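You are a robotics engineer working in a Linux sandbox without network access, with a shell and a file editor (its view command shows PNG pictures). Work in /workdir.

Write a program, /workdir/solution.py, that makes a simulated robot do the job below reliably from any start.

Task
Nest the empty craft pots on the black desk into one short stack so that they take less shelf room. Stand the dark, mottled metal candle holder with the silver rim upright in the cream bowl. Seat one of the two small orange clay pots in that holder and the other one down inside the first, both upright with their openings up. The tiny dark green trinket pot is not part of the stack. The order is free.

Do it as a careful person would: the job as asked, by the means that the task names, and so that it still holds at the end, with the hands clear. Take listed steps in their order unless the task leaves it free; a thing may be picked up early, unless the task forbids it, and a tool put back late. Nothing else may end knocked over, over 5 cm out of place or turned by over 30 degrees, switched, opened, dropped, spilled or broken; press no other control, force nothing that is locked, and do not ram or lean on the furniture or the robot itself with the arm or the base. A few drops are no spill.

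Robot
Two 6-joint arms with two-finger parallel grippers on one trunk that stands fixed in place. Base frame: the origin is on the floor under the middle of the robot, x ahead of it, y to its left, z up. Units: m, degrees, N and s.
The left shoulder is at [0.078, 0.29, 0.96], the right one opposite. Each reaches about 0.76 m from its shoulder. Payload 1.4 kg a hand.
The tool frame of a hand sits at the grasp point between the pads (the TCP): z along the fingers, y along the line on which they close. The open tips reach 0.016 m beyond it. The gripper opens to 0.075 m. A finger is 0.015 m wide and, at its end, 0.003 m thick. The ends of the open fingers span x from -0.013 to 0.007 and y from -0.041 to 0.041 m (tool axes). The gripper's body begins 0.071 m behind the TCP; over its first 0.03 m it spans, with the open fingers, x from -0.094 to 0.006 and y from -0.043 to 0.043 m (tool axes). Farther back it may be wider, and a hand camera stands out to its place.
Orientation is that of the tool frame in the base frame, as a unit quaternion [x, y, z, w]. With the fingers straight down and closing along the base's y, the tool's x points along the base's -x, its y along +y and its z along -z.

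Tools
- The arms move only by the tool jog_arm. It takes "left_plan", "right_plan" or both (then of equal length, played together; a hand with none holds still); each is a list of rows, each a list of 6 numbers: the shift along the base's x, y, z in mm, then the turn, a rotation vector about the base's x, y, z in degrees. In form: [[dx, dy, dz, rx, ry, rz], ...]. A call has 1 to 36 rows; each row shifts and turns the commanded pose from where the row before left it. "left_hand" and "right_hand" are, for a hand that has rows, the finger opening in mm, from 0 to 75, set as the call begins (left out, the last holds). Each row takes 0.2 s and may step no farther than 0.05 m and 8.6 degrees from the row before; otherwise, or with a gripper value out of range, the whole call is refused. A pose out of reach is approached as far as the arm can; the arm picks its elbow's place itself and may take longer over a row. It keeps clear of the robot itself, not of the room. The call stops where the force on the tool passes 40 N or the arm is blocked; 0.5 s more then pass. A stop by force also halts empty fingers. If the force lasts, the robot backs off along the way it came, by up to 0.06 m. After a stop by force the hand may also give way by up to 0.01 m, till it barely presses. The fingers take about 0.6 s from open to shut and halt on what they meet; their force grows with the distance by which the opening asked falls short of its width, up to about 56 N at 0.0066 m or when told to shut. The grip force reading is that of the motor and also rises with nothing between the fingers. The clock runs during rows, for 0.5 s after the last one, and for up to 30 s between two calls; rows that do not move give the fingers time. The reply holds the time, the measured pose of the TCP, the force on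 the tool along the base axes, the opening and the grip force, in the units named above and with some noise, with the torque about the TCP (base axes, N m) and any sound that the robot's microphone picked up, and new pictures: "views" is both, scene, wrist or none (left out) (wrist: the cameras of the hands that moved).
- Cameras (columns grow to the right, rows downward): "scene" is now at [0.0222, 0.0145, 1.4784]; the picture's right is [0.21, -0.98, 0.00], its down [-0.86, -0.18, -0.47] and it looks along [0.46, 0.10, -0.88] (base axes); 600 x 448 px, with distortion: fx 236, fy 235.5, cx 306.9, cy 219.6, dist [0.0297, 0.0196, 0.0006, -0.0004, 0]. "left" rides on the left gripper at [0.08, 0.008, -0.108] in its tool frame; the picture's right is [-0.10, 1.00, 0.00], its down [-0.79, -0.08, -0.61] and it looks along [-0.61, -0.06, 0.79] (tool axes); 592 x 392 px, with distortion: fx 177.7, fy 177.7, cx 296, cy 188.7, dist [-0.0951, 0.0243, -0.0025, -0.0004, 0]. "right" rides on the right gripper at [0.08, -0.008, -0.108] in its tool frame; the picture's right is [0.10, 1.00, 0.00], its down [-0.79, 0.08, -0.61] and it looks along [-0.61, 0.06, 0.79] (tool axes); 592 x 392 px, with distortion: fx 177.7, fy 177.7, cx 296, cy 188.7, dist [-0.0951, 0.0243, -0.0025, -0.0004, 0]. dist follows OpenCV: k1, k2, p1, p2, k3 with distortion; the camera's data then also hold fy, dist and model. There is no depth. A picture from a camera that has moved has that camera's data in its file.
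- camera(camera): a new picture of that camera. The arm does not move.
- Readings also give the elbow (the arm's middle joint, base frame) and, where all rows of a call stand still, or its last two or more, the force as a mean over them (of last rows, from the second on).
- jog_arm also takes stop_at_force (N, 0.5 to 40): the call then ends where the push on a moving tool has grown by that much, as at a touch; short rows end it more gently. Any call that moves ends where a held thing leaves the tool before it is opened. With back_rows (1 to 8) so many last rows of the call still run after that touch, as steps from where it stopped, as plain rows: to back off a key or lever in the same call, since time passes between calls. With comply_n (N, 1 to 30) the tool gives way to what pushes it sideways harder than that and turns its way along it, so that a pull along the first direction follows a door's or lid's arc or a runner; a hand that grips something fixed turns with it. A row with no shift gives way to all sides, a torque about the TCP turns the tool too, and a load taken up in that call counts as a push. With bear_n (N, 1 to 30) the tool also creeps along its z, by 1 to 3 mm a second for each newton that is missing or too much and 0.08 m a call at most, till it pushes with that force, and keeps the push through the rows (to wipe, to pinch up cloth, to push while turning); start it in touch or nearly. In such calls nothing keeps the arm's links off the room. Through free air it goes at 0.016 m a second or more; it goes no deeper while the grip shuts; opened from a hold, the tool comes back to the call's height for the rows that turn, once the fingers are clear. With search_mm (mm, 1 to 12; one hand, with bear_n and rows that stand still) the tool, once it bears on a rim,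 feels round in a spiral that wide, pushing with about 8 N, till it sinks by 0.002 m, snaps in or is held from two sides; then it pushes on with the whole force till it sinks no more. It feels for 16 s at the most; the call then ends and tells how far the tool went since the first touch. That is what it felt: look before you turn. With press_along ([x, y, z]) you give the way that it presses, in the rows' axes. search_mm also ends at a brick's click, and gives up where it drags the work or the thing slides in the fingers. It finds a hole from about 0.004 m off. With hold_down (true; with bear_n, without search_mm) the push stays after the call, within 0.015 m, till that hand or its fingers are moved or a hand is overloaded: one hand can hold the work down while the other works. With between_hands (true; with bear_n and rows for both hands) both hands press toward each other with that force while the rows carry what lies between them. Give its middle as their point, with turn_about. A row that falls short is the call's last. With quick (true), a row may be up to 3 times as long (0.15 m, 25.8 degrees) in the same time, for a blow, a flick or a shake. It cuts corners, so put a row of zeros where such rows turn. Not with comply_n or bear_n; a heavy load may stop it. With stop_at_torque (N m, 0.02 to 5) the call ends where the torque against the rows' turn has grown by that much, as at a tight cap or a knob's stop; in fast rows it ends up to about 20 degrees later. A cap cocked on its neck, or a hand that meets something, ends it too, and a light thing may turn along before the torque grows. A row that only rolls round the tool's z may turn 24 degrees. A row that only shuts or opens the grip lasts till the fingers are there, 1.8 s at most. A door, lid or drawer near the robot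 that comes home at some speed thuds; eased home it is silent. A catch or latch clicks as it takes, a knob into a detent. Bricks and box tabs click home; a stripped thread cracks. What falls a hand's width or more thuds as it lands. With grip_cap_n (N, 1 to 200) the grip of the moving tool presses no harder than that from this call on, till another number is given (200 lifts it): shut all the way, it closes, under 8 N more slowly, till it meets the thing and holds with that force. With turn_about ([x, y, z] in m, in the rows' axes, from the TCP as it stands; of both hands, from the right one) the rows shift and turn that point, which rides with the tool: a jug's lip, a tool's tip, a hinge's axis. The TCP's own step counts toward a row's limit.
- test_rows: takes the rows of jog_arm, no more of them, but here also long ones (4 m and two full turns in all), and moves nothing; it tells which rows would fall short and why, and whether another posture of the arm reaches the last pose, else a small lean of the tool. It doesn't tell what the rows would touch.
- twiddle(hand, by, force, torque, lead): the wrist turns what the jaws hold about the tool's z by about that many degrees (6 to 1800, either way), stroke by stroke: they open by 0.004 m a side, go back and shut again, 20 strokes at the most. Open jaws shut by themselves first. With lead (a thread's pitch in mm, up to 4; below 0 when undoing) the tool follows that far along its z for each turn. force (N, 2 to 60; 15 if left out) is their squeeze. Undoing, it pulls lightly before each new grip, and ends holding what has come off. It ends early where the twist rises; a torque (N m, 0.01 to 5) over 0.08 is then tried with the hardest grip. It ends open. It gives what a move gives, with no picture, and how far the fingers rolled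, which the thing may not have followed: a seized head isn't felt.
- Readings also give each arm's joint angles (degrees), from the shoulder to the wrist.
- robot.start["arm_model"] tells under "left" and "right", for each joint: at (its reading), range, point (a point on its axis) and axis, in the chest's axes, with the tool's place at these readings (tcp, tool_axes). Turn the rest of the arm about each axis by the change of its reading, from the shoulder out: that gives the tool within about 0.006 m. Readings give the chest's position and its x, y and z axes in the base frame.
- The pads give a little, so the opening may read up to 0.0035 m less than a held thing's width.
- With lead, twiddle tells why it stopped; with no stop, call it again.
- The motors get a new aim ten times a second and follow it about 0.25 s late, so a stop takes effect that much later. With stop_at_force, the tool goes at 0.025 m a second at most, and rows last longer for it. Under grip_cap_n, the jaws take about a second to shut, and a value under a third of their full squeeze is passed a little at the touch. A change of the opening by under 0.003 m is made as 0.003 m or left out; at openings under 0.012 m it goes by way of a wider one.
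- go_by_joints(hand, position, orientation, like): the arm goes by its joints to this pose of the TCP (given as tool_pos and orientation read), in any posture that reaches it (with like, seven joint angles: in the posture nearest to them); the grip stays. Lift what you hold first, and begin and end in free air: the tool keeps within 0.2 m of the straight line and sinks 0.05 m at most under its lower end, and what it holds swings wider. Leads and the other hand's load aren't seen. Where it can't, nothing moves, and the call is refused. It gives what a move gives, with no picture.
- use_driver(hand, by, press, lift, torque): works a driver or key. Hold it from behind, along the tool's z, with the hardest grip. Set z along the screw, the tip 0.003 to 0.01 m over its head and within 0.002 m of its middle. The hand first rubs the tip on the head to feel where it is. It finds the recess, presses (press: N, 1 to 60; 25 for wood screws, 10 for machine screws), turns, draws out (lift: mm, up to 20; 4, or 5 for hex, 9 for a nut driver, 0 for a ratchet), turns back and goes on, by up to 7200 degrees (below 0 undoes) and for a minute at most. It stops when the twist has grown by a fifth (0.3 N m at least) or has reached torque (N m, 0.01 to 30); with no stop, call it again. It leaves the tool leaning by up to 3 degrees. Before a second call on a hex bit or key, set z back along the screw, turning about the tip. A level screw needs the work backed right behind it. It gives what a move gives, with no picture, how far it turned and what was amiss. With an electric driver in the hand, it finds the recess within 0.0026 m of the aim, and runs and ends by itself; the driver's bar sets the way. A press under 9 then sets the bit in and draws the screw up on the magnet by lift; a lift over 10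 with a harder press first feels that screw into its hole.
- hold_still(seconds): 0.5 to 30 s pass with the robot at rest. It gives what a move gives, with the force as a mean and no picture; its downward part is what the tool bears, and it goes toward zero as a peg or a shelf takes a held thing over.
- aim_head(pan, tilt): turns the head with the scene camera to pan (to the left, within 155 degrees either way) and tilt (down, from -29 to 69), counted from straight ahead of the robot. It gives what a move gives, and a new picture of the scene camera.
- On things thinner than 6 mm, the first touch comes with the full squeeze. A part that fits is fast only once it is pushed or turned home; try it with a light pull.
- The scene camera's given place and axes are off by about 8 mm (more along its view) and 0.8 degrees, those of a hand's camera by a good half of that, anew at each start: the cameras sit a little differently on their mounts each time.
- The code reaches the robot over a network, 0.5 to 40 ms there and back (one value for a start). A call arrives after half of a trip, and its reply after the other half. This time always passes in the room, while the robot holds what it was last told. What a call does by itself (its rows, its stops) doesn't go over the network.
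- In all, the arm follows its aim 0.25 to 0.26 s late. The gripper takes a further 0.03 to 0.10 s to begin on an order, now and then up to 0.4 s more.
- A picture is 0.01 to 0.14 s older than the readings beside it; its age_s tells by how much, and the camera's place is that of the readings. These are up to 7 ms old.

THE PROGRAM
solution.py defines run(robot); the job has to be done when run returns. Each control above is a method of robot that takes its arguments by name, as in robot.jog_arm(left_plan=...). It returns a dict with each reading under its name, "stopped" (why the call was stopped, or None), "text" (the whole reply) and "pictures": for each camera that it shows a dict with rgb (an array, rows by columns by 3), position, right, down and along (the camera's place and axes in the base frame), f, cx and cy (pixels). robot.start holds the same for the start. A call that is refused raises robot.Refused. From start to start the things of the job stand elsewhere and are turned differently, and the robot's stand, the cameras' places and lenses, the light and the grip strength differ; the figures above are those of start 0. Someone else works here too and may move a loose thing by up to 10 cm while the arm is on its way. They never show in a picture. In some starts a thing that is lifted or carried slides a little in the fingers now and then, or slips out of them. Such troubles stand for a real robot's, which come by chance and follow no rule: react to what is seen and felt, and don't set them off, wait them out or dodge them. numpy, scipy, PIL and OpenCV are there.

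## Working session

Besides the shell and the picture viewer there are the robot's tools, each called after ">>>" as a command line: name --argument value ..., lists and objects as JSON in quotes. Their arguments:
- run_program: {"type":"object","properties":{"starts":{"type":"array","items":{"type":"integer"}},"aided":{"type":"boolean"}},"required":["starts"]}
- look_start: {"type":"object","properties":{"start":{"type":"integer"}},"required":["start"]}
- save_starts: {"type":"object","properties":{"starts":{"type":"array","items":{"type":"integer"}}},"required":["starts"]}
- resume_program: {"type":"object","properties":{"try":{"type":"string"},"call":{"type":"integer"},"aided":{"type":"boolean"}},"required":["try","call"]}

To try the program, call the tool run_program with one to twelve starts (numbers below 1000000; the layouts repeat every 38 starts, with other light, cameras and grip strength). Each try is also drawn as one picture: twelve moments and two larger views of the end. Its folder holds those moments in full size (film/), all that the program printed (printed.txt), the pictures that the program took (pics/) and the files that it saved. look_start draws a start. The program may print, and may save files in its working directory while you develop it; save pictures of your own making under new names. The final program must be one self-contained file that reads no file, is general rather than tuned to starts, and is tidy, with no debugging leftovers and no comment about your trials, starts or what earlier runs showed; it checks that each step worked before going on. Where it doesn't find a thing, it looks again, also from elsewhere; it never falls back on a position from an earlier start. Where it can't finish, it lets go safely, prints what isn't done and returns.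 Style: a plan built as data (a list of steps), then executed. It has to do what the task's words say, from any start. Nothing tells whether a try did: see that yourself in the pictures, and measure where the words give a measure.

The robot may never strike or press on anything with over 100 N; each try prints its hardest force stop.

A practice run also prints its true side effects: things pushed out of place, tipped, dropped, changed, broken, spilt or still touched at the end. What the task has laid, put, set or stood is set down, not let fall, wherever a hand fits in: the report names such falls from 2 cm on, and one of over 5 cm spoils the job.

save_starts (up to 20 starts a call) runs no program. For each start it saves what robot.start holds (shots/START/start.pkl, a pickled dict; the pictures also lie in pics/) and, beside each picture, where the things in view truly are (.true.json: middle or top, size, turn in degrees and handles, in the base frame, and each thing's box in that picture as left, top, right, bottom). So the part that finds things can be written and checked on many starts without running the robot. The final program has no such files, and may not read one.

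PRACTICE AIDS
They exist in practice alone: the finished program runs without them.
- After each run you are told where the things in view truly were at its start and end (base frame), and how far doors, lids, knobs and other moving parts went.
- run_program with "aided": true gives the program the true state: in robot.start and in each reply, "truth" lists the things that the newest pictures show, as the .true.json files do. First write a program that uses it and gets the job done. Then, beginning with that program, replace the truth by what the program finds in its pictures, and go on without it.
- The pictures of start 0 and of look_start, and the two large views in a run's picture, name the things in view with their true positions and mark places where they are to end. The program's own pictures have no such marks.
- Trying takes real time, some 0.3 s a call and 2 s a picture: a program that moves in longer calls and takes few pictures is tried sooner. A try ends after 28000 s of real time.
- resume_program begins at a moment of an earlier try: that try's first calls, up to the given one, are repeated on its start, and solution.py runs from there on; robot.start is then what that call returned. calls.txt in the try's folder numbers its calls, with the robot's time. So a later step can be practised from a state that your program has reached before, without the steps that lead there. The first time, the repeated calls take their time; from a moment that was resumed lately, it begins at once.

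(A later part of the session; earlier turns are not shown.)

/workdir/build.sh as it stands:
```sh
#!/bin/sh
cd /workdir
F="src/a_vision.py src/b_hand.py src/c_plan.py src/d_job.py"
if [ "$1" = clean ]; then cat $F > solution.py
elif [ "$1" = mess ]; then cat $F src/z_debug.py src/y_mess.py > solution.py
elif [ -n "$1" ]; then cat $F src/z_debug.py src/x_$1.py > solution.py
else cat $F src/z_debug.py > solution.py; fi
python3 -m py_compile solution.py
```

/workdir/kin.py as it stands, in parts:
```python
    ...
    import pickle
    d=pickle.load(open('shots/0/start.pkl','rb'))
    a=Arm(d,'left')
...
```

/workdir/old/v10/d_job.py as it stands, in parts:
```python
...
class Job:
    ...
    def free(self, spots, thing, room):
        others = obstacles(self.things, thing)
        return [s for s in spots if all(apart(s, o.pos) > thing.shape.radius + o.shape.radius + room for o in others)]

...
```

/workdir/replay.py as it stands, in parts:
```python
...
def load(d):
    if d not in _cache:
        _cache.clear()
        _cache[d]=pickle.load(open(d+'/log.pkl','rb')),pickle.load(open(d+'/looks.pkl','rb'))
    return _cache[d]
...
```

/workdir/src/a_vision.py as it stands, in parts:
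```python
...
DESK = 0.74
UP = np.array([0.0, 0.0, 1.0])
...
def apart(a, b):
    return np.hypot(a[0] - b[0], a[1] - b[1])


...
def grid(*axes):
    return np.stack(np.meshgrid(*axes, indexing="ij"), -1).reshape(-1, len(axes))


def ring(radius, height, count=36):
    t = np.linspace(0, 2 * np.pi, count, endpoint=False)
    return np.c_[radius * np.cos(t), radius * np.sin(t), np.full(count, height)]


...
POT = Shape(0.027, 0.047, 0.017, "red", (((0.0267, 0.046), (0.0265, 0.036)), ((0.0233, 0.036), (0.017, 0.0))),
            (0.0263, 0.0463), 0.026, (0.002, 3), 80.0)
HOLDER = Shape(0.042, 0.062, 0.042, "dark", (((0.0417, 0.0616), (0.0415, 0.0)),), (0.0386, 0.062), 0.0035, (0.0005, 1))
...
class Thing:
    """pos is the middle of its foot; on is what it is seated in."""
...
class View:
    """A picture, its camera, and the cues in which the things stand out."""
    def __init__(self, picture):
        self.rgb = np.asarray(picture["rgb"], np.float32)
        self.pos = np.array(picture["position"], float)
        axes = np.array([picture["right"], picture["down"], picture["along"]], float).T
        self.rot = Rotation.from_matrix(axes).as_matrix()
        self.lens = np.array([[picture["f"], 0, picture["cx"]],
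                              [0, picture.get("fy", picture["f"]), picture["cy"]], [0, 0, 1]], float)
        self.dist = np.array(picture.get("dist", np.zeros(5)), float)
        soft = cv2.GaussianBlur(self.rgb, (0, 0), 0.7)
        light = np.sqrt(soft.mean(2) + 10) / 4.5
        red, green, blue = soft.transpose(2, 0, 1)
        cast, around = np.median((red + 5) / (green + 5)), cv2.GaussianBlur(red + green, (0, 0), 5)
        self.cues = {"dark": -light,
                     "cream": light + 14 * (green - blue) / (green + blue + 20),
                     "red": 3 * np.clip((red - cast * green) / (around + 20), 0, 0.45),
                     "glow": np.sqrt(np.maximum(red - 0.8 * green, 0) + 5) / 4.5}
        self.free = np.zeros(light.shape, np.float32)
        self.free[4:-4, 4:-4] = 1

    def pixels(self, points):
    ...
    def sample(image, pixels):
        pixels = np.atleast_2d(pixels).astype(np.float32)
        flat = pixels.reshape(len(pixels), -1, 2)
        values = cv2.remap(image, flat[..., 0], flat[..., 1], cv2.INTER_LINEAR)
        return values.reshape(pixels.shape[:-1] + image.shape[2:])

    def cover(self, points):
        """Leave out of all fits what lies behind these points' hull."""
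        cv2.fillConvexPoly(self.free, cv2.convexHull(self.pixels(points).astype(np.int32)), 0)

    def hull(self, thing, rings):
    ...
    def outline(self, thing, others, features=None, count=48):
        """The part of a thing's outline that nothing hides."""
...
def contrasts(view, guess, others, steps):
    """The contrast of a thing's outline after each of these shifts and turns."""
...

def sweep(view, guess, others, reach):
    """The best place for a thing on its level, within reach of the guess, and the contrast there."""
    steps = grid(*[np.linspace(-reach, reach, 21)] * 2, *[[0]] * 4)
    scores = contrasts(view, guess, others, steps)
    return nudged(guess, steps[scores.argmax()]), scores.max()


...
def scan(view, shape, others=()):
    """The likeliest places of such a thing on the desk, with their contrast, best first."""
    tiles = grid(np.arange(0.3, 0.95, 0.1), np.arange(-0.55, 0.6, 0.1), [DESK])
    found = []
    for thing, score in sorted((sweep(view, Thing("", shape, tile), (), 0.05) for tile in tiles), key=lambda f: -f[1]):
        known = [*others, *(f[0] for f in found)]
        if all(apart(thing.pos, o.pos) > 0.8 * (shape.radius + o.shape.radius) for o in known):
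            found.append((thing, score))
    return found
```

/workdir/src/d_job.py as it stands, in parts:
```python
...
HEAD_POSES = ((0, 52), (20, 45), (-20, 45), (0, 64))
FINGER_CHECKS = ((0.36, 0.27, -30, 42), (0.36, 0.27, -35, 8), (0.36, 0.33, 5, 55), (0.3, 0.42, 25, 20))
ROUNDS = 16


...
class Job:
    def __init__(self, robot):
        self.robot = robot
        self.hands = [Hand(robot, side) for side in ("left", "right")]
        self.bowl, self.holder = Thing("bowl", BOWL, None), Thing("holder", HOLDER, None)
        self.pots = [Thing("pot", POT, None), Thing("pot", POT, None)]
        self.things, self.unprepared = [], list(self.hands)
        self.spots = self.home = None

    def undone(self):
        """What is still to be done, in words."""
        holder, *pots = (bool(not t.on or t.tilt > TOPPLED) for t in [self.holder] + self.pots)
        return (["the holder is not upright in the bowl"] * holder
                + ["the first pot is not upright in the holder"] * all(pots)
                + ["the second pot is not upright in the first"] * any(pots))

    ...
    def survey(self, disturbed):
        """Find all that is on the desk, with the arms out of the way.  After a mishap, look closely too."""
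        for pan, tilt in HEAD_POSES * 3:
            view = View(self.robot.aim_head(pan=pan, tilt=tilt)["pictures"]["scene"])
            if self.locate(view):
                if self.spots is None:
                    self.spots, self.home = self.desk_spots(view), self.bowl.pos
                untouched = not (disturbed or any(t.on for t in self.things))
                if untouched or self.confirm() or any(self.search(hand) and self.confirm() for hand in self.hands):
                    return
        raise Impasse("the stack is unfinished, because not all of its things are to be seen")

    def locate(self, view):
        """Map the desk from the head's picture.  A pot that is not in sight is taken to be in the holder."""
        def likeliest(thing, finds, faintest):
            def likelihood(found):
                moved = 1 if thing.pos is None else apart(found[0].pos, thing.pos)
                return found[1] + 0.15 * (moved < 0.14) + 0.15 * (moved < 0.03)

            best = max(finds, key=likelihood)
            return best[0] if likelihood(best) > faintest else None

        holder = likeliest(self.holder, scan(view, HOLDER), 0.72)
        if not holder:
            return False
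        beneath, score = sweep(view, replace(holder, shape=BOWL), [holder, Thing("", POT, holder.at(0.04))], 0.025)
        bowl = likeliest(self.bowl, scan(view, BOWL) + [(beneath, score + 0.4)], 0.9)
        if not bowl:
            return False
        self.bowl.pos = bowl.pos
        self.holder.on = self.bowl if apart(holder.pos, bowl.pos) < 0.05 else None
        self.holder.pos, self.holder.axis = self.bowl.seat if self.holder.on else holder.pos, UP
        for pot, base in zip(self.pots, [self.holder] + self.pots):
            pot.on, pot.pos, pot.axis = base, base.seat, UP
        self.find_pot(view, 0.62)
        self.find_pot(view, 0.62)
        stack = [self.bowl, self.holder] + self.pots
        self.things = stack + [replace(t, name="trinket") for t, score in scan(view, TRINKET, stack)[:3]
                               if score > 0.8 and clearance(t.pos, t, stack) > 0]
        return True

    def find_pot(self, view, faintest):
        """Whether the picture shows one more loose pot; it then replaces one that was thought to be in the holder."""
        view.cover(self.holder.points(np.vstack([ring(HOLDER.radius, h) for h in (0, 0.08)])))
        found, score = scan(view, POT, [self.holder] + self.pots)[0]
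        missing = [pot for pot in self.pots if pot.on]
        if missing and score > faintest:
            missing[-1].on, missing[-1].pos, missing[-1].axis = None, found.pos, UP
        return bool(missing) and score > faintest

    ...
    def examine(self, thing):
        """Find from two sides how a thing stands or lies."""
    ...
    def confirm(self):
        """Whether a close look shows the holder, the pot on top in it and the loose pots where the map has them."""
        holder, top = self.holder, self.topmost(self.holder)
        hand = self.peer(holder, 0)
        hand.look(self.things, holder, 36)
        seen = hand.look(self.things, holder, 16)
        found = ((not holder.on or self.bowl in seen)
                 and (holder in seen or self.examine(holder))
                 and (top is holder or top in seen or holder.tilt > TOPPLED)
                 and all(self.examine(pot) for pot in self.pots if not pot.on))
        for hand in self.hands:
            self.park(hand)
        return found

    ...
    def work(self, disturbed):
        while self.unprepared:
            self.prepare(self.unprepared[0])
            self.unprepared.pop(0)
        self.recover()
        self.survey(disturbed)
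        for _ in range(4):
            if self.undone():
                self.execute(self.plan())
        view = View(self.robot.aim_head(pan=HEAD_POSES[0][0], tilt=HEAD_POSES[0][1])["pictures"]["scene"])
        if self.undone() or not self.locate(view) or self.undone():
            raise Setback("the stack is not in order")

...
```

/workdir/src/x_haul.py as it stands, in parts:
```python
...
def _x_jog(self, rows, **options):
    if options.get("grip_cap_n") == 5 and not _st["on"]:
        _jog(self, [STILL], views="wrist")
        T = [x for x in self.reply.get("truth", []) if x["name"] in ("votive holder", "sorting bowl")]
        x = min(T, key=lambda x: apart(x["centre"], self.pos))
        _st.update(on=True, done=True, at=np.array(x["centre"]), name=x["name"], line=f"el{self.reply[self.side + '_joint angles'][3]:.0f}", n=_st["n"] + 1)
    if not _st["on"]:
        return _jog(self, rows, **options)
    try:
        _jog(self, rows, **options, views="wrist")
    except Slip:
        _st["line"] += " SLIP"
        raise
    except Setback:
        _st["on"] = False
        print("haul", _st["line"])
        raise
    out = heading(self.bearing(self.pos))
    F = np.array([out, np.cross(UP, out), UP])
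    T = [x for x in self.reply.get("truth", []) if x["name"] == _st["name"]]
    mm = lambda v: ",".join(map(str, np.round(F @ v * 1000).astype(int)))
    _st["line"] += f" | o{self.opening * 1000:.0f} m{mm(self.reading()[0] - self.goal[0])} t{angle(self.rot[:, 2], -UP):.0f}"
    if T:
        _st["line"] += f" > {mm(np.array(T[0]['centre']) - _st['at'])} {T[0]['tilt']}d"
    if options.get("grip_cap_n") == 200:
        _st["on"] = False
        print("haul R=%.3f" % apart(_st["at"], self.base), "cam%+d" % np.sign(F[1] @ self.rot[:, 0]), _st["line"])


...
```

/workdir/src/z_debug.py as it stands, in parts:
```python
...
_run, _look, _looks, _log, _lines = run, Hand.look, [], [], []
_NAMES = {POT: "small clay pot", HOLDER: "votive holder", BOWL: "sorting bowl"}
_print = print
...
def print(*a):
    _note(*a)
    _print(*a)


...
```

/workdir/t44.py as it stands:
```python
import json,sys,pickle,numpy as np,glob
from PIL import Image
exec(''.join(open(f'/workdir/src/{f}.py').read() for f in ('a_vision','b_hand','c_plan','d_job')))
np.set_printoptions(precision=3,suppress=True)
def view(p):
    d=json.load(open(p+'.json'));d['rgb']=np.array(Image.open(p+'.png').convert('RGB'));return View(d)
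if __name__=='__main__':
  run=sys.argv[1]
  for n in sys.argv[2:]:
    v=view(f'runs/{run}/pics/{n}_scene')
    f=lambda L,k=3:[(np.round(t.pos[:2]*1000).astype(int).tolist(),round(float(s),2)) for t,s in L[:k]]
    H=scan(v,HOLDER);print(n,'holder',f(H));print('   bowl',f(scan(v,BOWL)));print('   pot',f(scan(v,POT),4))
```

```bash
cd /workdir && cat > t47.py <<'EOF'
import pickle,numpy as np,itertools
from scipy.optimize import minimize
np.set_printoptions(precision=2,suppress=True,linewidth=200)
O=[o for o in pickle.load(open('/workdir/cands.pkl','rb')) if o[1]<10]
N='score inner bodymean bodymed outer dark rim red'.split()
data=[(np.array(o[3][1]),np.array([f for p,f in o[4] if np.hypot(*(p-o[2])[:2])>0.06])) for o in O]
def margins(w): return np.array([t@w-(F@w).max() for t,F in data])
def rep(w):
    m=margins(w);print({n:round(float(x),2) for n,x in zip(N,w) if x},'wrong',(m<0).sum(),np.percentile(m,[0,1,3,10,50]))
    return m
rep(np.eye(8)[0])
for r in (1,2,3):
  res=[]
  for cols in itertools.combinations(range(1,8),r):
    def W(x): w=np.zeros(8);w[0]=1;w[list(cols)]=x[1:];return w
    f=lambda x:np.mean([np.log1p(np.exp(np.exp(x[0])*((F-t)@W(x))).sum()) for t,F in data])+0.002*np.exp(x[0])*0.1*np.abs(x[1:]).sum()*0
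    s=minimize(f,np.r_[2.5,np.zeros(r)],method='L-BFGS-B',bounds=[(0,3)]+[(-8,8)]*r);res.append((s.fun,W(s.x)))
  for fun,w in sorted(res,key=lambda x:x[0])[:3]: print(round(fun,3),end=' ');rep(w)
EOF
python3 t47.py 2>&1 | grep -v Warn
```

```text
{'score': 1.0} wrong 34 [-0.33 -0.25 -0.18 -0.06  0.15]
0.173 {'score': 1.0, 'bodymed': 3.58} wrong 13 [-0.2  -0.1  -0.08  0.1   0.36]
0.193 {'score': 1.0, 'bodymean': 4.25} wrong 13 [-0.21 -0.13 -0.09  0.07  0.41]
0.332 {'score': 1.0, 'rim': 0.31} wrong 22 [-0.28 -0.17 -0.1  -0.    0.26]
0.041 {'score': 1.0, 'bodymed': 6.02, 'rim': 0.44} wrong 3 [-0.09 -0.01  0.05  0.24  0.55]
0.049 {'score': 1.0, 'bodymean': 8.0, 'rim': 0.53} wrong 5 [-0.11 -0.03  0.04  0.26  0.66]
0.145 {'score': 1.0, 'bodymed': 3.68, 'red': -0.21} wrong 8 [-0.19 -0.08 -0.06  0.08  0.33]
0.013 {'score': 1.0, 'bodymed': 8.0, 'dark': 0.69, 'rim': 0.83} wrong 1 [-0.03  0.05  0.15  0.41  0.95]
0.028 {'score': 1.0, 'bodymean': 8.0, 'dark': 0.46, 'rim': 0.69} wrong 3 [-0.09 -0.01  0.15  0.38  0.87]
0.037 {'score': 1.0, 'inner': -2.04, 'bodymed': 8.0, 'rim': 0.49} wrong 3 [-0.1  -0.01  0.07  0.28  0.62]
```

```bash
cd /workdir && python3 - <<'EOF'
p='src/a_vision.py'; s=open(p).read()
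s=s.replace('''def sweep(view, guess, others, reach):
    """The best place for a thing on its level, within reach of the guess, and the contrast there."""
    steps = grid(*[np.linspace(-reach, reach, 21)] * 2, *[[0]] * 4)
    scores = contrasts(view, guess, others, steps)
''','''def likenesses(view, holder, others, steps):
    """How much a picture from afar looks like the holder after each of these shifts.  Shadows have as clear
    an outline, but the holder is also mottled, darker than what is around it, and bright at its rim."""
    def values(cue, radii, heights=(0.062,)):
        points = holder.points(np.vstack([ring(*r, 20) for r in grid(radii, heights)]))
        return view.sample(view.cues[cue], view.pixels(points + steps[:, None, :3]))

    mottle, dark = (np.median(values(cue, (0.01, 0.02, 0.03), (0.02, 0.04, 0.062)), 1) for cue in ("mottled", "dark"))
    dark -= np.median(values("dark", (0.075, 0.085), (0.03,)), 1)
    rim = np.tanh((values("dark", [0.033]) + values("dark", [0.048]) - 2 * values("dark", [0.0405])) / 0.2).mean(1)
    return (contrasts(view, holder, others, steps) + 8 * mottle + 0.7 * dark + 0.8 * rim) / 3


def sweep(view, guess, others, reach, judge=contrasts):
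    """The best place for a thing on its level, within reach of the guess, and its score there."""
    steps = grid(*[np.linspace(-reach, reach, 21)] * 2, *[[0]] * 4)
    scores = judge(view, guess, others, steps)
''')
s=s.replace('''    """The likeliest places of such a thing on the desk, with their contrast, best first."""
    tiles = grid(np.arange(0.3, 0.95, 0.1), np.arange(-0.55, 0.6, 0.1), [DESK])
    found = []
    for thing, score in sorted((sweep(view, Thing("", shape, tile), (), 0.05) for tile in tiles), key=lambda f: -f[1]):
''','''    """The likeliest places of such a thing on the desk, with their scores, best first."""
    tiles = grid(np.arange(0.3, 0.95, 0.1), np.arange(-0.55, 0.6, 0.1), [DESK])
    judge = likenesses if shape is HOLDER else contrasts
    finds = [sweep(view, Thing("", shape, tile), (), 0.05, judge) for tile in tiles]
    found = []
    for thing, score in sorted(finds, key=lambda find: -find[1]):
''')
s=s.replace('''        self.cues = {"dark": -light,
''','''        self.cues = {"dark": -light,
                     "mottled": np.abs(light - cv2.GaussianBlur(light, (0, 0), 1.5)),
''')
open(p,'w').write(s)
EOF
cat > t48.py <<'EOF'
from t44 import *
import time
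D=pickle.load(open('heads2.pkl','rb'))
def gen():
    for k,(f,i,p,T) in D.items():
        yield k,View(p),[t for t in T if 'holder' in t['name']][0]
    for n in ('080','098','116','134'): yield ('308',n),view(f'runs/046_start308/pics/{n}_scene'),dict(centre=[0.371,0.017,0.771],tilt=0)
    for n in ('269','282'): yield ('264',n),view(f'runs/046_start264/pics/{n}_scene'),dict(centre=[0.712,-0.118,0.78],tilt=0)
out=[];t0=time.time()
for k,v,H in gen():
    out.append((k,H['tilt'],np.array(H['centre']),[(t.pos,s) for t,s in scan(v,HOLDER)[:10]]))
print((time.time()-t0)/len(out))
pickle.dump(out,open('cands2.pkl','wb'))
EOF
timeout 570 python3 t48.py; cat > t49.py <<'EOF'
import pickle,numpy as np
np.set_printoptions(precision=2,suppress=True,linewidth=200)
O=pickle.load(open('/workdir/cands2.pkl','rb'));R=[]
for k,tilt,c,C in O:
    d=[np.hypot(*(p-c)[:2]) for p,s in C]
    t=max([s for (p,s),x in zip(C,d) if x<0.055],default=0);f=max((s,tuple(np.round(p[:2]*1000))) for (p,s),x in zip(C,d) if x>=0.055)
    e=min(zip(d,range(99)))[1]
    R.append((t,f[0],*((C[e][0]-c)[:2]*1000)))
    if t-f[0]<0.06 or tilt>10: print(k,tilt,c,round(t,2),round(f[0],2),np.array(f[1]))
R=np.array(R);print(np.percentile(R,[0,2,10,50,90,98,100],axis=0).T)
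EOF
python3 t49.py
```

```text
2.141717088222504
('29', (np.int64(10), np.int64(0)), 1, 0, 52) 0 [0.39 0.   0.77] 0.9 0.84 [520. -35.]
('3', (np.int64(17), np.int64(0)), 2, 0, 52) 3 [ 0.69 -0.    0.78] 0.91 0.94 [ 575. -280.]
('48', (np.int64(9), np.int64(0)), 0, 0, 52) 0 [0.37 0.01 0.77] 0.82 0.88 [ 580. -320.]
('48', (np.int64(19), np.int64(5)), 2, 0, 52) 7 [0.76 0.2  0.78] 0.92 0.86 [ 580. -320.]
('51', (np.int64(9), np.int64(2)), 0, 0, 52) 0 [0.37 0.08 0.77] 0.82 0.86 [ 625. -310.]
('51', (np.int64(15), np.int64(8)), 2, 0, 52) 6 [0.6  0.32 0.78] 0.89 0.85 [ 645. -320.]
('71', (np.int64(18), np.int64(2)), 2, 0, 52) 5 [0.72 0.06 0.78] 0.86 0.86 [ 355. -505.]
('86', (np.int64(21), np.int64(0)), 0, 0, 52) 90 [ 0.85 -0.01  0.78] 0.83 0.72 [ 570. -325.]
('90', (np.int64(18), np.int64(2)), 2, 0, 52) 4 [0.73 0.08 0.78] 0.9 0.88 [ 405. -470.]
('124', (np.int64(9), np.int64(1)), 0, 0, 52) 0 [0.38 0.04 0.77] 0.82 0.78 [ 560. -330.]
('147', (np.int64(18), np.int64(1)), 2, 0, 52) 4 [0.72 0.06 0.78] 0.76 0.72 [ 375. -500.]
('155', (np.int64(12), np.int64(0)), 0, 0, 52) 0 [ 0.48 -0.01  0.77] 0.93 0.92 [ 590. -305.]
('155', (np.int64(17), np.int64(0)), 2, 0, 52) 4 [ 0.69 -0.    0.78] 0.95 0.93 [ 590. -305.]
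('164', (np.int64(10), np.int64(0)), 0, 0, 52) 0 [ 0.38 -0.02  0.77] 0.86 0.85 [ 525. -295.]
('171', (np.int64(19), np.int64(5)), 2, 0, 52) 4 [0.74 0.19 0.78] 0.5 0.81 [710. 145.]
('22', (np.int64(15), np.int64(4)), 2, 0, 52) 6 [0.59 0.14 0.78] 0.72 0.7 [ 305. -530.]
('4', (np.int64(19), np.int64(5)), 2, 0, 52) 4 [0.76 0.18 0.78] 0.67 0.91 [705. 150.]
('0', (np.int64(15), np.int64(4)), 2, 0, 52) 1 [0.59 0.16 0.78] 0.99 0.96 [ 615. -300.]
('246', (np.int64(9), np.int64(0)), 0, 0, 52) 0 [0.38 0.02 0.77] 0.88 0.89 [ 550. -310.]
('269', (np.int64(19), np.int64(-5)), 0, 0, 52) 90 [ 0.77 -0.21  0.78] 0.84 0.86 [ 615. -305.]
('276', (np.int64(9), np.int64(1)), 0, 0, 52) 0 [0.35 0.03 0.77] 0.82 0.84 [ 565. -325.]
('277', (np.int64(11), np.int64(2)), 0, 0, 52) 0 [0.45 0.07 0.77] 0.84 0.81 [ 620. -275.]
('279', (np.int64(9), np.int64(2)), 0, 0, 52) 0 [0.38 0.09 0.77] 0.82 1.01 [ 610. -310.]
('240', (np.int64(9), np.int64(0)), 0, 0, 52) 0 [0.36 0.01 0.77] 0.82 0.91 [ 555. -290.]
('241', (np.int64(9), np.int64(2)), 0, 0, 52) 0 [0.38 0.09 0.77] 0.9 0.86 [ 620. -315.]
('246', (np.int64(10), np.int64(0)), 0, 0, 52) 0 [0.38 0.01 0.77] 0.87 0.89 [ 555. -315.]
('269', (np.int64(10), np.int64(2)), 0, 0, 52) 0 [0.4  0.07 0.77] 0.8 0.84 [ 615. -305.]
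('147', (np.int64(18), np.int64(2)), 2, 0, 52) 4 [0.73 0.06 0.78] 0.77 0.72 [ 370. -505.]
('240', (np.int64(18), np.int64(2)), 2, 0, 52) 6 [0.71 0.07 0.78] 0.92 0.89 [ 555. -290.]
('71', (np.int64(18), np.int64(1)), 2, 0, 52) 5 [0.73 0.05 0.78] 0.87 0.85 [ 355. -505.]
('1000', (np.int64(10), np.int64(0)), 0, 0, 52) 0 [0.39 0.01 0.77] 0.85 0.85 [ 540. -310.]
('1006', (np.int64(10), np.int64(0)), 0, 0, 52) 0 [0.38 0.01 0.77] 0.89 0.92 [ 565. -325.]
('1076', (np.int64(19), np.int64(-4)), 0, 0, 52) 90 [ 0.78 -0.17  0.78] 0.88 0.82 [ 545. -300.]
('1152', (np.int64(10), np.int64(0)), 0, 0, 52) 0 [0.39 0.01 0.77] 0.79 0.76 [ 550. -290.]
('308', '080') 0 [0.37 0.02 0.77] 0.71 0.77 [ 540. -280.]
('308', '098') 0 [0.37 0.02 0.77] 0.79 0.73 [410. 105.]
('308', '116') 0 [0.37 0.02 0.77] 0.72 0.81 [ 580. -315.]
('308', '134') 0 [0.37 0.02 0.77] 0.81 0.75 [ 535. -285.]
[[  0.5    0.72   0.83   1.     1.12   1.18   1.25]
 [  0.45   0.56   0.67   0.78   0.9    0.98   1.02]
 [-42.   -35.02 -15.2    6.5   25.    35.02  40.  ]
 [-25.   -18.04 -12.     2.5   16.    20.    36.  ]]
```

```bash
cd /workdir && cat > t50.py <<'EOF'
from t44 import *
D=pickle.load(open('heads2.pkl','rb'))
def gen():
    for k,(f,i,p,T) in D.items():
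        yield k,View(p),[t for t in T if 'holder' in t['name']][0]
    for n in ('080','098','116','134'): yield ('308',n),view(f'runs/046_start308/pics/{n}_scene'),dict(centre=[0.371,0.017,0.771],tilt=0)
    for n in ('269','282'): yield ('264',n),view(f'runs/046_start264/pics/{n}_scene'),dict(centre=[0.712,-0.118,0.78],tilt=0)
def feats(view, holder, steps):
    def values(cue, radii, heights=(0.062,)):
        points = holder.points(np.vstack([ring(*r, 20) for r in grid(radii, heights)]))
        return view.sample(view.cues[cue], view.pixels(points + steps[:, None, :3]))
    B=(0.01, 0.02, 0.03), (0.02, 0.04, 0.062);O=(0.075, 0.085), (0.03,)
    mottle, dark = (np.median(values(cue,*B), 1) for cue in ("mottled", "dark"))
    od=values("dark",*O)
    rim = np.tanh((values("dark", [0.033]) + values("dark", [0.048]) - 2 * values("dark", [0.0405])) / 0.2).mean(1)
    return np.c_[contrasts(view, holder, (), steps),mottle,dark-np.median(od,1),rim,np.median(values("mottled",*O),1),np.median(values("red",*O),1),np.median(values("red",*B),1),np.median(od,1),values("red",*O).mean(1)].astype(np.float32)
if __name__=='__main__':
  out=[]
  steps = grid(*[np.linspace(-0.05, 0.045, 20)] * 2, *[[0]] * 4)
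  tiles = grid(np.arange(0.3, 0.95, 0.1), np.arange(-0.55, 0.6, 0.1), [DESK])
  part=int(sys.argv[1])
  for n,(k,v,H) in enumerate(gen()):
    if n%2!=part: continue
    P=np.vstack([t+steps[:,:3] for t in tiles]);F=np.vstack([feats(v,Thing('',HOLDER,t),steps) for t in tiles])
    keep=(F[:,0]>0.25)
    out.append((k,H['tilt'],np.array(H['centre']),P[keep].astype(np.float32),F[keep]))
  pickle.dump(out,open(f'dense{part}.pkl','wb'))
EOF
(OMP_NUM_THREADS=1 timeout 560 python3 t50.py 0 & OMP_NUM_THREADS=1 timeout 560 python3 t50.py 1; wait); ls -la dense*.pkl
```

```text
-rw-r--r-- 1 agent agent 12616098 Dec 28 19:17 dense0.pkl
-rw-r--r-- 1 agent agent 12866905 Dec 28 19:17 dense1.pkl
```

```bash
cd /workdir && cat > t51.py <<'EOF'
import pickle,numpy as np,itertools
from scipy.optimize import minimize
from scipy.special import logsumexp
np.set_printoptions(precision=2,suppress=True,linewidth=200)
O=pickle.load(open('dense0.pkl','rb'))+pickle.load(open('dense1.pkl','rb'))
N='score mottle dark rim omottle ored bred odark oredmean tdark'.split()
data=[]
for k,tilt,c,P,F in O:
    F=np.c_[F,np.tanh(F[:,2]/0.7)]
    d=np.hypot(*(P-c-[0.008,0.004,0])[:,:2].T)
    data.append((k,tilt,F[d<0.042],F[d>0.07],P[d>0.07]))
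up=[x for x in data if x[1]<10]
def margins(w,D=up): return np.array([(T@w).max()-(F@w).max() for k,t,T,F,P in D])
def rep(w):
    m=margins(w);t=np.array([(x[2]@w).max() for x in up])
    print({n:round(float(x),2) for n,x in zip(N,w) if x},'wrong',(m<0).sum(),'margin',np.percentile(m,[0,1,3,10,50]),'true',np.percentile(t,[0,3,50]),'false',np.percentile(t-m,[50,97,100]),'lying',margins(w,[x for x in data if x[1]>10]))
def fit(cols):
    sc=np.array([1,8,1,1,8,5,1,1,5,1.])
    def f(x):
        w=np.zeros(10);w[cols]=x*sc[cols];L=0;G=np.zeros(10)
        for k,t,T,F,P in up:
            a,b=T@w,F@w;la,lb=logsumexp(a),logsumexp(b)
            p=1/(1+np.exp(np.clip(la-lb-2,-50,50)));L+=np.logaddexp(0,lb-la+2)
            G+=p*(np.exp(b-lb)@F-np.exp(a-la)@T)
        return L+0.01*x@x,G[cols]*sc[cols]+0.02*x
    s=minimize(f,np.r_[10,np.zeros(len(cols)-1)],jac=True,method='L-BFGS-B',options=dict(maxiter=40))
    w=np.zeros(10);w[cols]=s.x*sc[cols];print(round(s.fun,1),end=' ');rep(w/w[0])
if __name__=='__main__':
  rep(np.eye(10)[0])
  for cols in ([0,1],[0,1,3],[0,1,2,3],[0,1,9,3],[0,1,3,4],[0,1,3,5],[0,1,2,3,4],[0,1,2,3,5],[0,1,2,3,8],[0,1,2,4],[0,1,2,3,4,5],list(range(10))): fit(cols)
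EOF
timeout 570 python3 t51.py
```

```text
{'score': 1.0} wrong 39 margin [-0.35 -0.26 -0.21 -0.1   0.15] true [0.5 0.6 0.9] false [0.77 0.85 0.87] lying [-0.28 -0.24  0.07]
144.3 {'score': 1.0, 'mottle': 2.8} wrong 15 margin [-0.24 -0.14 -0.08  0.02  0.31] true [0.77 0.88 1.21] false [0.91 1.04 1.1 ] lying [-0.13 -0.16  0.  ]
23.0 {'score': 1.0, 'mottle': 4.11, 'rim': 0.97} wrong 1 margin [-0.04  0.05  0.11  0.23  0.64] true [1.42 1.51 1.99] false [1.39 1.6  1.67] lying [-0.21 -0.18 -0.09]
20.2 {'score': 1.0, 'mottle': 4.43, 'dark': 0.16, 'rim': 1.13} wrong 2 margin [-0.    0.02  0.17  0.3   0.76] true [1.55 1.75 2.29] false [1.61 1.84 1.94] lying [-0.1  -0.05  0.03]
19.7 {'score': 1.0, 'mottle': 4.54, 'rim': 1.2, 'tdark': 0.3} wrong 0 margin [0.01 0.03 0.19 0.32 0.76] true [1.66 1.9  2.46] false [1.75 2.   2.09] lying [-0.14 -0.1  -0.01]
21.2 {'score': 1.0, 'mottle': 4.64, 'rim': 1.13, 'omottle': 2.51} wrong 1 margin [-0.03  0.07  0.13  0.27  0.68] true [1.63 1.69 2.2 ] false [1.57 1.8  1.87] lying [-0.25 -0.29 -0.1 ]
16.3 {'score': 1.0, 'mottle': 6.05, 'rim': 1.24, 'ored': -4.05} wrong 0 margin [0.05 0.11 0.2  0.34 0.81] true [1.68 1.83 2.38] false [1.64 1.9  2.03] lying [-0.15 -0.13 -0.13]
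16.9 {'score': 1.0, 'mottle': 5.0, 'dark': 0.26, 'rim': 1.44, 'omottle': 4.34} wrong 0 margin [0.04 0.11 0.23 0.36 0.85] true [1.94 2.16 2.75] false [1.94 2.25 2.42] lying [-0.12 -0.13  0.1 ]
15.8 {'score': 1.0, 'mottle': 6.56, 'dark': 0.12, 'rim': 1.37, 'ored': -4.03} wrong 0 margin [0.01 0.1  0.27 0.4  0.9 ] true [1.81 2.07 2.65] false [1.81 2.11 2.25] lying [-0.11 -0.08 -0.08]
19.9 {'score': 1.0, 'mottle': 4.38, 'dark': 0.17, 'rim': 1.16, 'oredmean': 0.43} wrong 0 margin [0.   0.02 0.17 0.28 0.76] true [1.56 1.79 2.32] false [1.63 1.89 1.96] lying [-0.11 -0.06  0.02]
129.5 {'score': 1.0, 'mottle': 2.72, 'dark': 0.05, 'omottle': -2.45} wrong 14 margin [-0.2  -0.12 -0.07  0.04  0.32] true [0.72 0.87 1.21] false [0.89 1.02 1.1 ] lying [-0.09 -0.15  0.02]
12.6 {'score': 1.0, 'mottle': 7.14, 'dark': 0.29, 'rim': 1.84, 'omottle': 8.89, 'ored': -4.64} wrong 0 margin [0.13 0.33 0.38 0.59 1.15] true [2.48 2.73 3.41] false [2.32 2.75 2.84] lying [-0.1   0.   -0.01]
9.7 {'score': 1.0, 'mottle': 8.37, 'dark': 0.39, 'rim': 2.05, 'omottle': 7.11, 'ored': -7.22, 'bred': -0.01, 'odark': 0.66, 'oredmean': -0.11, 'tdark': 0.3} wrong 0 margin [0.26 0.37 0.56 0.74 1.29] true [1.28 1.51 2.22] false [1.   1.48 1.58] lying [0.21 0.26 0.11]
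```

```bash
cd /workdir && python3 - <<'EOF'
p='src/a_vision.py'; s=open(p).read()
a=s.index('def likenesses'); b=s.index('def sweep')
s=s[:a]+'''def likenesses(view, holder, others, steps):
    """How much a picture from afar looks like the holder after each of these shifts.
    A shadow has as clear an outline, but it is not mottled and has no bright rim."""
    def values(cue, radii, heights=(HOLDER.height,)):
        points = holder.points(np.vstack([ring(*r, 20) for r in grid(radii, heights)]))
        return view.sample(view.cues[cue], view.pixels(points + steps[:, None, :3]))

    mottle = np.median(values("mottled", (0.01, 0.02, 0.03), (0.02, 0.04, HOLDER.height)), 1)
    inner, rim, outer = (values("dark", [radius]) for radius in (0.033, 0.0405, 0.048))
    shine = np.tanh((inner + outer - 2 * rim) / 0.2).mean(1)
    return (contrasts(view, holder, others, steps) + 4.5 * mottle + 1.1 * shine) / 2.1


'''+s[b:]
open(p,'w').write(s)
p='src/d_job.py'; s=open(p).read()
s=s.replace('''        self.things, self.unprepared = [], list(self.hands)
''','''        self.things, self.mirages, self.unprepared = [], [], list(self.hands)
''')
s=s.replace('''        for pan, tilt in HEAD_POSES * 3:
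            view = View(''','''        self.mirages, last_known = [], self.holder.pos
        for pan, tilt in HEAD_POSES * 3:
            self.holder.pos = last_known
            view = View(''')
s=s.replace('''            def likelihood(found):
                moved = 1 if thing.pos is None else apart(found[0].pos, thing.pos)
                return found[1] + 0.15 * (moved < 0.14) + 0.15 * (moved < 0.03)
''','''            def likelihood(found):
                moved = 1 if thing.pos is None else apart(found[0].pos, thing.pos)
                refuted = sum(m.shape is thing.shape and apart(m.pos, found[0].pos) < 0.045 for m in self.mirages)
                return found[1] + 0.15 * (moved < 0.14) + 0.15 * (moved < 0.03) - 0.15 * refuted
''')
s=s.replace('''scan(view, HOLDER), 0.72)''','''scan(view, HOLDER), 0.55)''')
s=s.replace('''        self.holder.pos, self.holder.axis = self.bowl.seat if self.holder.on else holder.pos, UP
''','''        self.holder.pos, self.holder.axis = self.bowl.seat if self.holder.on else holder.pos, UP
        view.cover(holder.points(FILLED_HOLDER))
''')
s=s.replace('''        view.cover(self.holder.points(np.vstack([ring(HOLDER.radius, h) for h in (0, 0.08)])))
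        found, score = scan(view, POT, [self.holder] + self.pots)[0]
''','''        view.cover(self.holder.points(FILLED_HOLDER))
        found, score = scan(view, POT, [self.holder.root] + self.pots)[0]
''')
s=s.replace('''ROUNDS = 16
''','''FILLED_HOLDER = np.vstack([ring(HOLDER.radius, height) for height in (0, 0.08)])
ROUNDS = 16
''')
s=s.replace('''        found = ((not holder.on or self.bowl in seen)
                 and (holder in seen or self.examine(holder))
                 and (top''','''        there = holder in seen or self.examine(holder)
        self.mirages += [replace(holder)] * (not there)
        found = (there and (not holder.on or self.bowl in seen)
                 and (top''')
s=s.replace('''        self.survey(disturbed)
        for _ in range(4):
''','''        self.survey(disturbed)
        if not self.undone():
            return
        for _ in range(4):
''')
open(p,'w').write(s)
EOF
timeout 570 python3 t48.py; python3 t49.py | sed 's/np.int64//g'
```

```text
1.0221558499336243
('3', ((17), (0)), 2, 0, 52) 3 [ 0.69 -0.    0.78] 0.81 0.75 [585. 255.]
('17', ((14), (0)), 2, 0, 52) 1 [ 0.54 -0.01  0.78] 0.74 0.7 [615. 280.]
('48', ((9), (0)), 0, 0, 52) 0 [0.37 0.01 0.77] 0.86 0.85 [555. 170.]
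('107', ((18), (0)), 2, 0, 52) 4 [0.7  0.01 0.78] 0.74 0.72 [ 950. -405.]
('86', ((21), (0)), 0, 0, 52) 90 [ 0.85 -0.01  0.78] 0.74 0.67 [ 915. -565.]
('95', ((19), (5)), 2, 0, 52) 7 [0.74 0.19 0.78] 0.76 0.73 [ 940. -400.]
('171', ((19), (5)), 2, 0, 52) 4 [0.74 0.19 0.78] 0.81 0.77 [ 950. -425.]
('269', ((19), (-5)), 0, 0, 52) 90 [ 0.77 -0.21  0.78] 0.73 0.78 [ 600. -145.]
('240', ((18), (2)), 2, 0, 52) 6 [0.71 0.07 0.78] 0.77 0.8 [ 530. -270.]
('1076', ((19), (-4)), 0, 0, 52) 90 [ 0.78 -0.17  0.78] 0.8 0.69 [ 945. -355.]
('308', '080') 0 [0.37 0.02 0.77] 0.8 0.76 [420. 105.]
[[  0.71   0.74   0.82   1.01   1.18   1.24   1.28]
 [  0.5    0.53   0.59   0.71   0.8    0.82   0.85]
 [-47.   -35.02 -19.1    5.5   24.    33.02  40.  ]
 [-25.   -18.04 -12.     3.    16.1   20.12  36.  ]]
```

```bash
cd /workdir && cat > t52.py <<'EOF'
import json,sys,pickle,numpy as np
from PIL import Image
src=sys.argv[1];part=int(sys.argv[2])
exec(''.join(open(f'/workdir/{src}/{f}.py').read() for f in ('a_vision','b_hand','c_plan','d_job')))
def pic(p):
    d=json.load(open(p+'.json'));d['rgb']=np.array(Image.open(p+'.png').convert('RGB'));return d
D=pickle.load(open('heads2.pkl','rb'))
class R: start=pickle.load(open('shots/0/start.pkl','rb'))
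def T(h,b,p,q): return [dict(name=n,centre=c,tilt=0) for n,c in zip(('votive holder','sorting bowl','small clay pot','small clay pot'),(h,b,p,q))]
def gen():
    for k,(f,i,p,t) in D.items(): yield (f.split('/')[1],i),p,t
    for n in ('080','098','116','134'): yield ('308',n),pic(f'runs/046_start308/pics/{n}_scene'),T([0.371,0.017,0.771],[0.755,0.174,0.762],[0.564,0.061,0.763],[0.428,0.079,0.763])
    for n in ('269','270','282','287','662'): yield ('264',n),pic(f'runs/046_start264/pics/{n}_scene'),T([0.712,-0.118,0.78],[0.712,-0.118,0.762],[0.715,-0.124,0.776],[0.715,-0.124,0.802])
    for n in ('202','203','216','221'): yield ('265',n),pic(f'runs/046_start265/pics/{n}_scene'),T([0.71,0.041,0.78],[0.709,0.04,0.762],[0.716,0.037,0.776],[0.715,0.036,0.804])
out=[]
for n,(k,p,t) in enumerate(gen()):
    if n%2!=part: continue
    g=lambda s:[x for x in t if s in x['name']]
    if not g('sorting bowl'): continue
    H,B=np.array(g('holder')[0]['centre']),np.array(g('sorting bowl')[0]['centre'])
    j=Job(R);j.holder.pos=np.r_[H[:2]+[0.012,0.005],DESK];j.bowl.pos=np.r_[B[:2]+[0.012,0.005],DESK]
    ok=j.locate(View(p))
    loose=[np.array(x['centre']) for x in g('clay') if apart(x['centre'],H)>0.035]
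    mine=[q.pos for q in j.pots if not q.on] if ok else []
    out.append((k,ok,apart(H,B)<0.03,bool(j.holder.on),len(loose),len(mine),(j.holder.pos-H)[:2]*1000,(j.bowl.pos-B)[:2]*1000,g('holder')[0]['tilt']))
pickle.dump(out,open(f'loc_{src.replace("/","")}_{part}.pkl','wb'))
EOF
cat > t53.py <<'EOF'
import pickle,sys,numpy as np
np.set_printoptions(precision=0,suppress=True,linewidth=200)
for s in sys.argv[1:]:
    O=pickle.load(open(f'loc_{s}_0.pkl','rb'))+pickle.load(open(f'loc_{s}_1.pkl','rb'));print(s,len(O))
    for o in O:
        if not o[1] or o[2]!=o[3] or o[4]!=o[5] or np.linalg.norm(o[6]-[6,3])>36: print('  ',*o)
    for inb in (0,1): print(' in bowl',inb,np.percentile([np.r_[o[6],o[7]] for o in O if o[2]==inb],[2,10,50,90,98],axis=0).T.tolist().__repr__()[:0],np.percentile([np.r_[o[6],o[7]] for o in O if o[2]==inb],[2,10,50,90,98],axis=0).T.round().astype(int).tolist())
EOF
export OMP_NUM_THREADS=1; (timeout 280 python3 t52.py src 0 & timeout 280 python3 t52.py src 1; wait); (timeout 280 python3 t52.py old/v17 0 & timeout 280 python3 t52.py old/v17 1; wait); python3 t53.py oldv17 src
```

```text
oldv17 207
   ('012_start31', 205) True True True 0 0 [-31.  -8.] [-31.  -8.] 1
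   ('016_start37', 202) True True True 0 1 [0. 1.] [1. 2.] 2
   ('020_start149', 103) True False False 2 1 [-13. -19.] [-15. -14.] 0
   ('020_start149', 125) True False False 2 1 [-18.  -9.] [-25.  -9.] 0
   ('044_start1076', 120) True False False 2 2 [-57.   4.] [-1.  6.] 90
   ('308', '080') True False False 2 1 [49. 88.] [15. 21.] 0
   ('264', '269') True True True 0 1 [13. 15.] [13. 15.] 0
   ('264', '662') True True True 0 1 [6. 5.] [6. 5.] 0
   ('265', '203') True True True 0 1 [ 5. 19.] [ 6. 20.] 0
   ('016_start86', 75) True False False 2 2 [-52.   2.] [-3.  7.] 90
   ('020_start149', 92) True False False 2 1 [-18.  -9.] [-25.  -9.] 0
   ('020_start149', 114) True False False 2 1 [-23.  -9.] [-30.  -4.] 0
   ('022_start4', 405) True True True 0 0 [ 35. -30.] [ 37. -30.] 4
   ('308', '098') True False False 2 1 [39. 88.] [ 5. 21.] 0
   ('264', '270') True True True 0 1 [13. 15.] [13. 15.] 0
   ('264', '287') True True True 0 1 [13. 13.] [13. 13.] 0
   ('265', '202') True True True 0 1 [ 5. 19.] [ 6. 20.] 0
 in bowl 0  [[-24, -11, 7, 25, 35], [-18, -11, 2, 16, 22], [-25, -15, 6, 23, 31], [-19, -9, 3, 20, 21]]
 in bowl 1  [[-23, -14, 3, 13, 31], [-25, -18, 1, 17, 19], [-23, -13, 3, 14, 31], [-25, -18, 2, 16, 20]]
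src 207
   ('012_start31', 205) True True True 0 0 [-31.  -8.] [-31.  -8.] 1
   ('016_start71', 197) True True True 0 1 [-3. -7.] [-4. -5.] 5
   ('020_start149', 103) True False False 2 1 [-13. -14.] [-15. -14.] 0
   ('020_start149', 125) True False False 2 1 [-18.  -9.] [-25.  -9.] 0
   ('044_start1076', 120) True False False 2 2 [-42.  -6.] [-1.  6.] 90
   ('264', '269') True True True 0 1 [6. 3.] [6. 3.] 0
   ('264', '662') True True True 0 1 [-2. -2.] [-2. -2.] 0
   ('265', '203') True True True 0 1 [ 0. 19.] [ 1. 20.] 0
   ('016_start86', 75) True False False 2 2 [-47.   2.] [-3.  7.] 90
   ('020_start147', 223) True True True 0 1 [2. 7.] [1. 8.] 4
   ('020_start149', 92) True False False 2 1 [-18.  -9.] [-25.  -9.] 0
   ('020_start149', 114) True False False 2 1 [-23.  -4.] [-30.  -4.] 0
   ('022_start4', 405) True True True 0 1 [-15. -22.] [-13. -22.] 4
   ('264', '270') True True True 0 1 [8. 3.] [8. 3.] 0
   ('264', '287') True True True 0 1 [3. 5.] [3. 5.] 0
   ('265', '202') True True True 0 1 [ 0. 19.] [ 1. 20.] 0
   ('265', '216') True True True 0 1 [-2.  9.] [-1. 10.] 0
 in bowl 0  [[-22, -12, 5, 22, 31], [-18, -12, 2, 15, 19], [-25, -15, 6, 23, 31], [-19, -9, 3, 20, 21]]
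 in bowl 1  [[-23, -16, -1, 11, 23], [-23, -18, 0, 16, 19], [-23, -16, 0, 12, 23], [-23, -18, 1, 16, 20]]
```

```bash
cd /workdir && cat > t54.py <<'EOF'
from t44 import *
class R: start=pickle.load(open('shots/0/start.pkl','rb'))
ims=[]
for run,n,h in (('046_start264','269',(0.72,-0.115)),('046_start265','202',(0.72,0.045)),('046_start265','216',(0.72,0.045))):
    v=view(f'runs/{run}/pics/{n}_scene')
    j=Job(R);j.holder.pos=np.r_[h,DESK];j.bowl.pos=np.r_[h,DESK];j.locate(v)
    print(j.holder.pos,[(p.pos,p.on and p.on.name) for p in j.pots],[(t.pos,s) for t,s in scan(v,POT)[:3]],scan(v,HOLDER)[0][0].pos)
    o=np.round(v.pixels(j.holder.middle)).astype(int)-30
    im=cv2.resize((255*(v.rgb[o[1]:o[1]+60,o[0]:o[0]+60]/255)**0.7*(0.6+0.4*v.free[o[1]:o[1]+60,o[0]:o[0]+60,None])).astype(np.uint8),None,fx=7,fy=7,interpolation=cv2.INTER_NEAREST)
    for t,c in [(j.holder,(0,255,0))]+[(p,(0,255,255)) for p in j.pots if not p.on]:
        for u in v.pixels(t.points(v.outline(t,[]).points if t.shape is POT else ring(0.042,0.062))): cv2.circle(im,tuple(int(round(x)) for x in (u-o+0.5)*7-0.5),1,c,-1)
    ims.append(im)
Image.fromarray(np.hstack(ims)).save('v/a.png')
EOF
python3 t54.py
```

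```text
[ 0.718 -0.115  0.749] [(array([ 0.718, -0.115,  0.752]), 'holder'), (array([ 0.795, -0.135,  0.74 ]), None)] [(array([ 0.795, -0.135,  0.74 ]), np.float32(0.78628796)), (array([0.275, 0.565, 0.74 ]), np.float32(0.24673739)), (array([ 0.73, -0.15,  0.74]), np.float32(0.22765365))] [ 0.7   -0.135  0.74 ]
[0.71  0.06  0.749] [(array([0.71 , 0.06 , 0.752]), 'holder'), (array([0.785, 0.05 , 0.74 ]), None)] [(array([0.785, 0.05 , 0.74 ]), np.float32(0.6864888)), (array([ 0.395, -0.475,  0.74 ]), np.float32(0.34503934)), (array([ 0.52, -0.52,  0.74]), np.float32(0.3180744))] [0.705 0.205 0.74 ]
[0.708 0.05  0.749] [(array([0.708, 0.05 , 0.752]), 'holder'), (array([0.785, 0.045, 0.74 ]), None)] [(array([0.785, 0.045, 0.74 ]), np.float32(0.66450095)), (array([0.3 , 0.51, 0.74]), np.float32(0.31039572)), (array([ 0.395, -0.465,  0.74 ]), np.float32(0.26255673))] [0.685 0.05  0.74 ]
```

View /workdir/v/a.png

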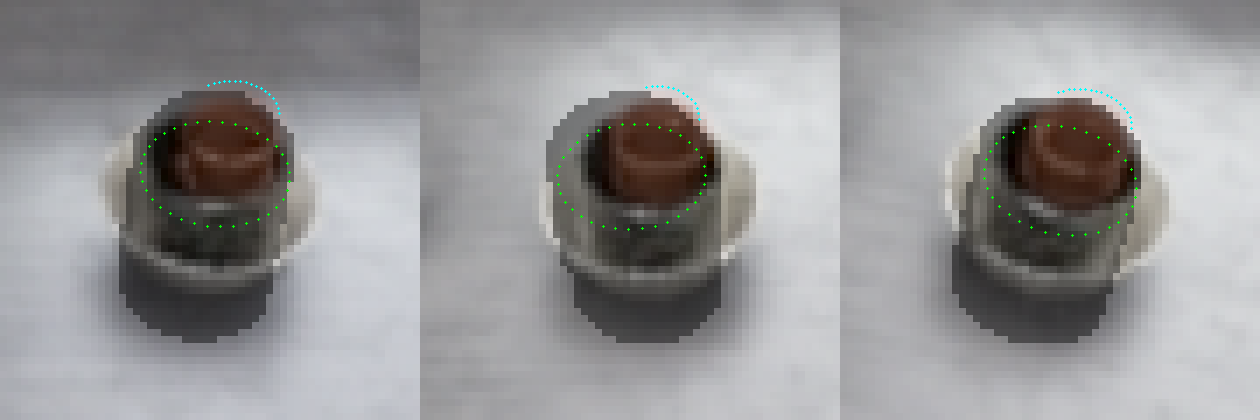

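```bash
cd /workdir && python3 - <<'EOF'
p='src/a_vision.py'; s=open(p).read()
s=s.replace('''    def cover(self, points):
        """Leave out of all fits what lies behind these points' hull."""
        cv2.fillConvexPoly(self.free, cv2.convexHull(self.pixels(points).astype(np.int32)), 0)
''','''    def cover(self, points, cue=None):
        """Leave what lies behind these points' hull out of all fits, or blank it in one cue."""
        hull = cv2.convexHull(self.pixels(points).astype(np.int32))
        cv2.fillConvexPoly(self.cues[cue] if cue else self.free, hull, 0)
''')
open(p,'w').write(s)
p='src/d_job.py'; s=open(p).read()
s=s.replace('''        view.cover(holder.points(FILLED_HOLDER))
''','')
s=s.replace('''        view.cover(self.holder.points(FILLED_HOLDER))
''','''        view.cover(self.holder.points(np.vstack([ring(HOLDER.radius, h) for h in (0, 0.08)])), POT.cue)
''')
s=s.replace('''FILLED_HOLDER = np.vstack([ring(HOLDER.radius, height) for height in (0, 0.08)])
''','')
open(p,'w').write(s)
EOF
export OMP_NUM_THREADS=1; (timeout 280 python3 t52.py src 0 & timeout 280 python3 t52.py src 1; wait); python3 t53.py src
```

```text
src 207
   ('012_start31', 205) True True True 0 0 [-31.  -8.] [-31.  -8.] 1
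   ('020_start149', 103) True False False 2 1 [-13. -14.] [-15. -14.] 0
   ('020_start149', 125) True False False 2 1 [-18.  -9.] [-25.  -9.] 0
   ('044_start1076', 120) True False False 2 2 [-42.  -6.] [-1.  6.] 90
   ('016_start86', 75) True False False 2 2 [-47.   2.] [-3.  7.] 90
   ('020_start149', 92) True False False 2 1 [-18.  -9.] [-25.  -9.] 0
   ('020_start149', 114) True False False 2 1 [-23.  -4.] [-30.  -4.] 0
 in bowl 0  [[-22, -12, 5, 22, 31], [-18, -12, 2, 15, 19], [-25, -15, 6, 23, 31], [-19, -9, 3, 20, 21]]
 in bowl 1  [[-23, -16, -1, 11, 23], [-23, -18, 0, 16, 19], [-23, -16, 0, 12, 23], [-23, -18, 1, 16, 20]]
```

```bash
cd /workdir && ./build.sh
```

```text
(no output)
```

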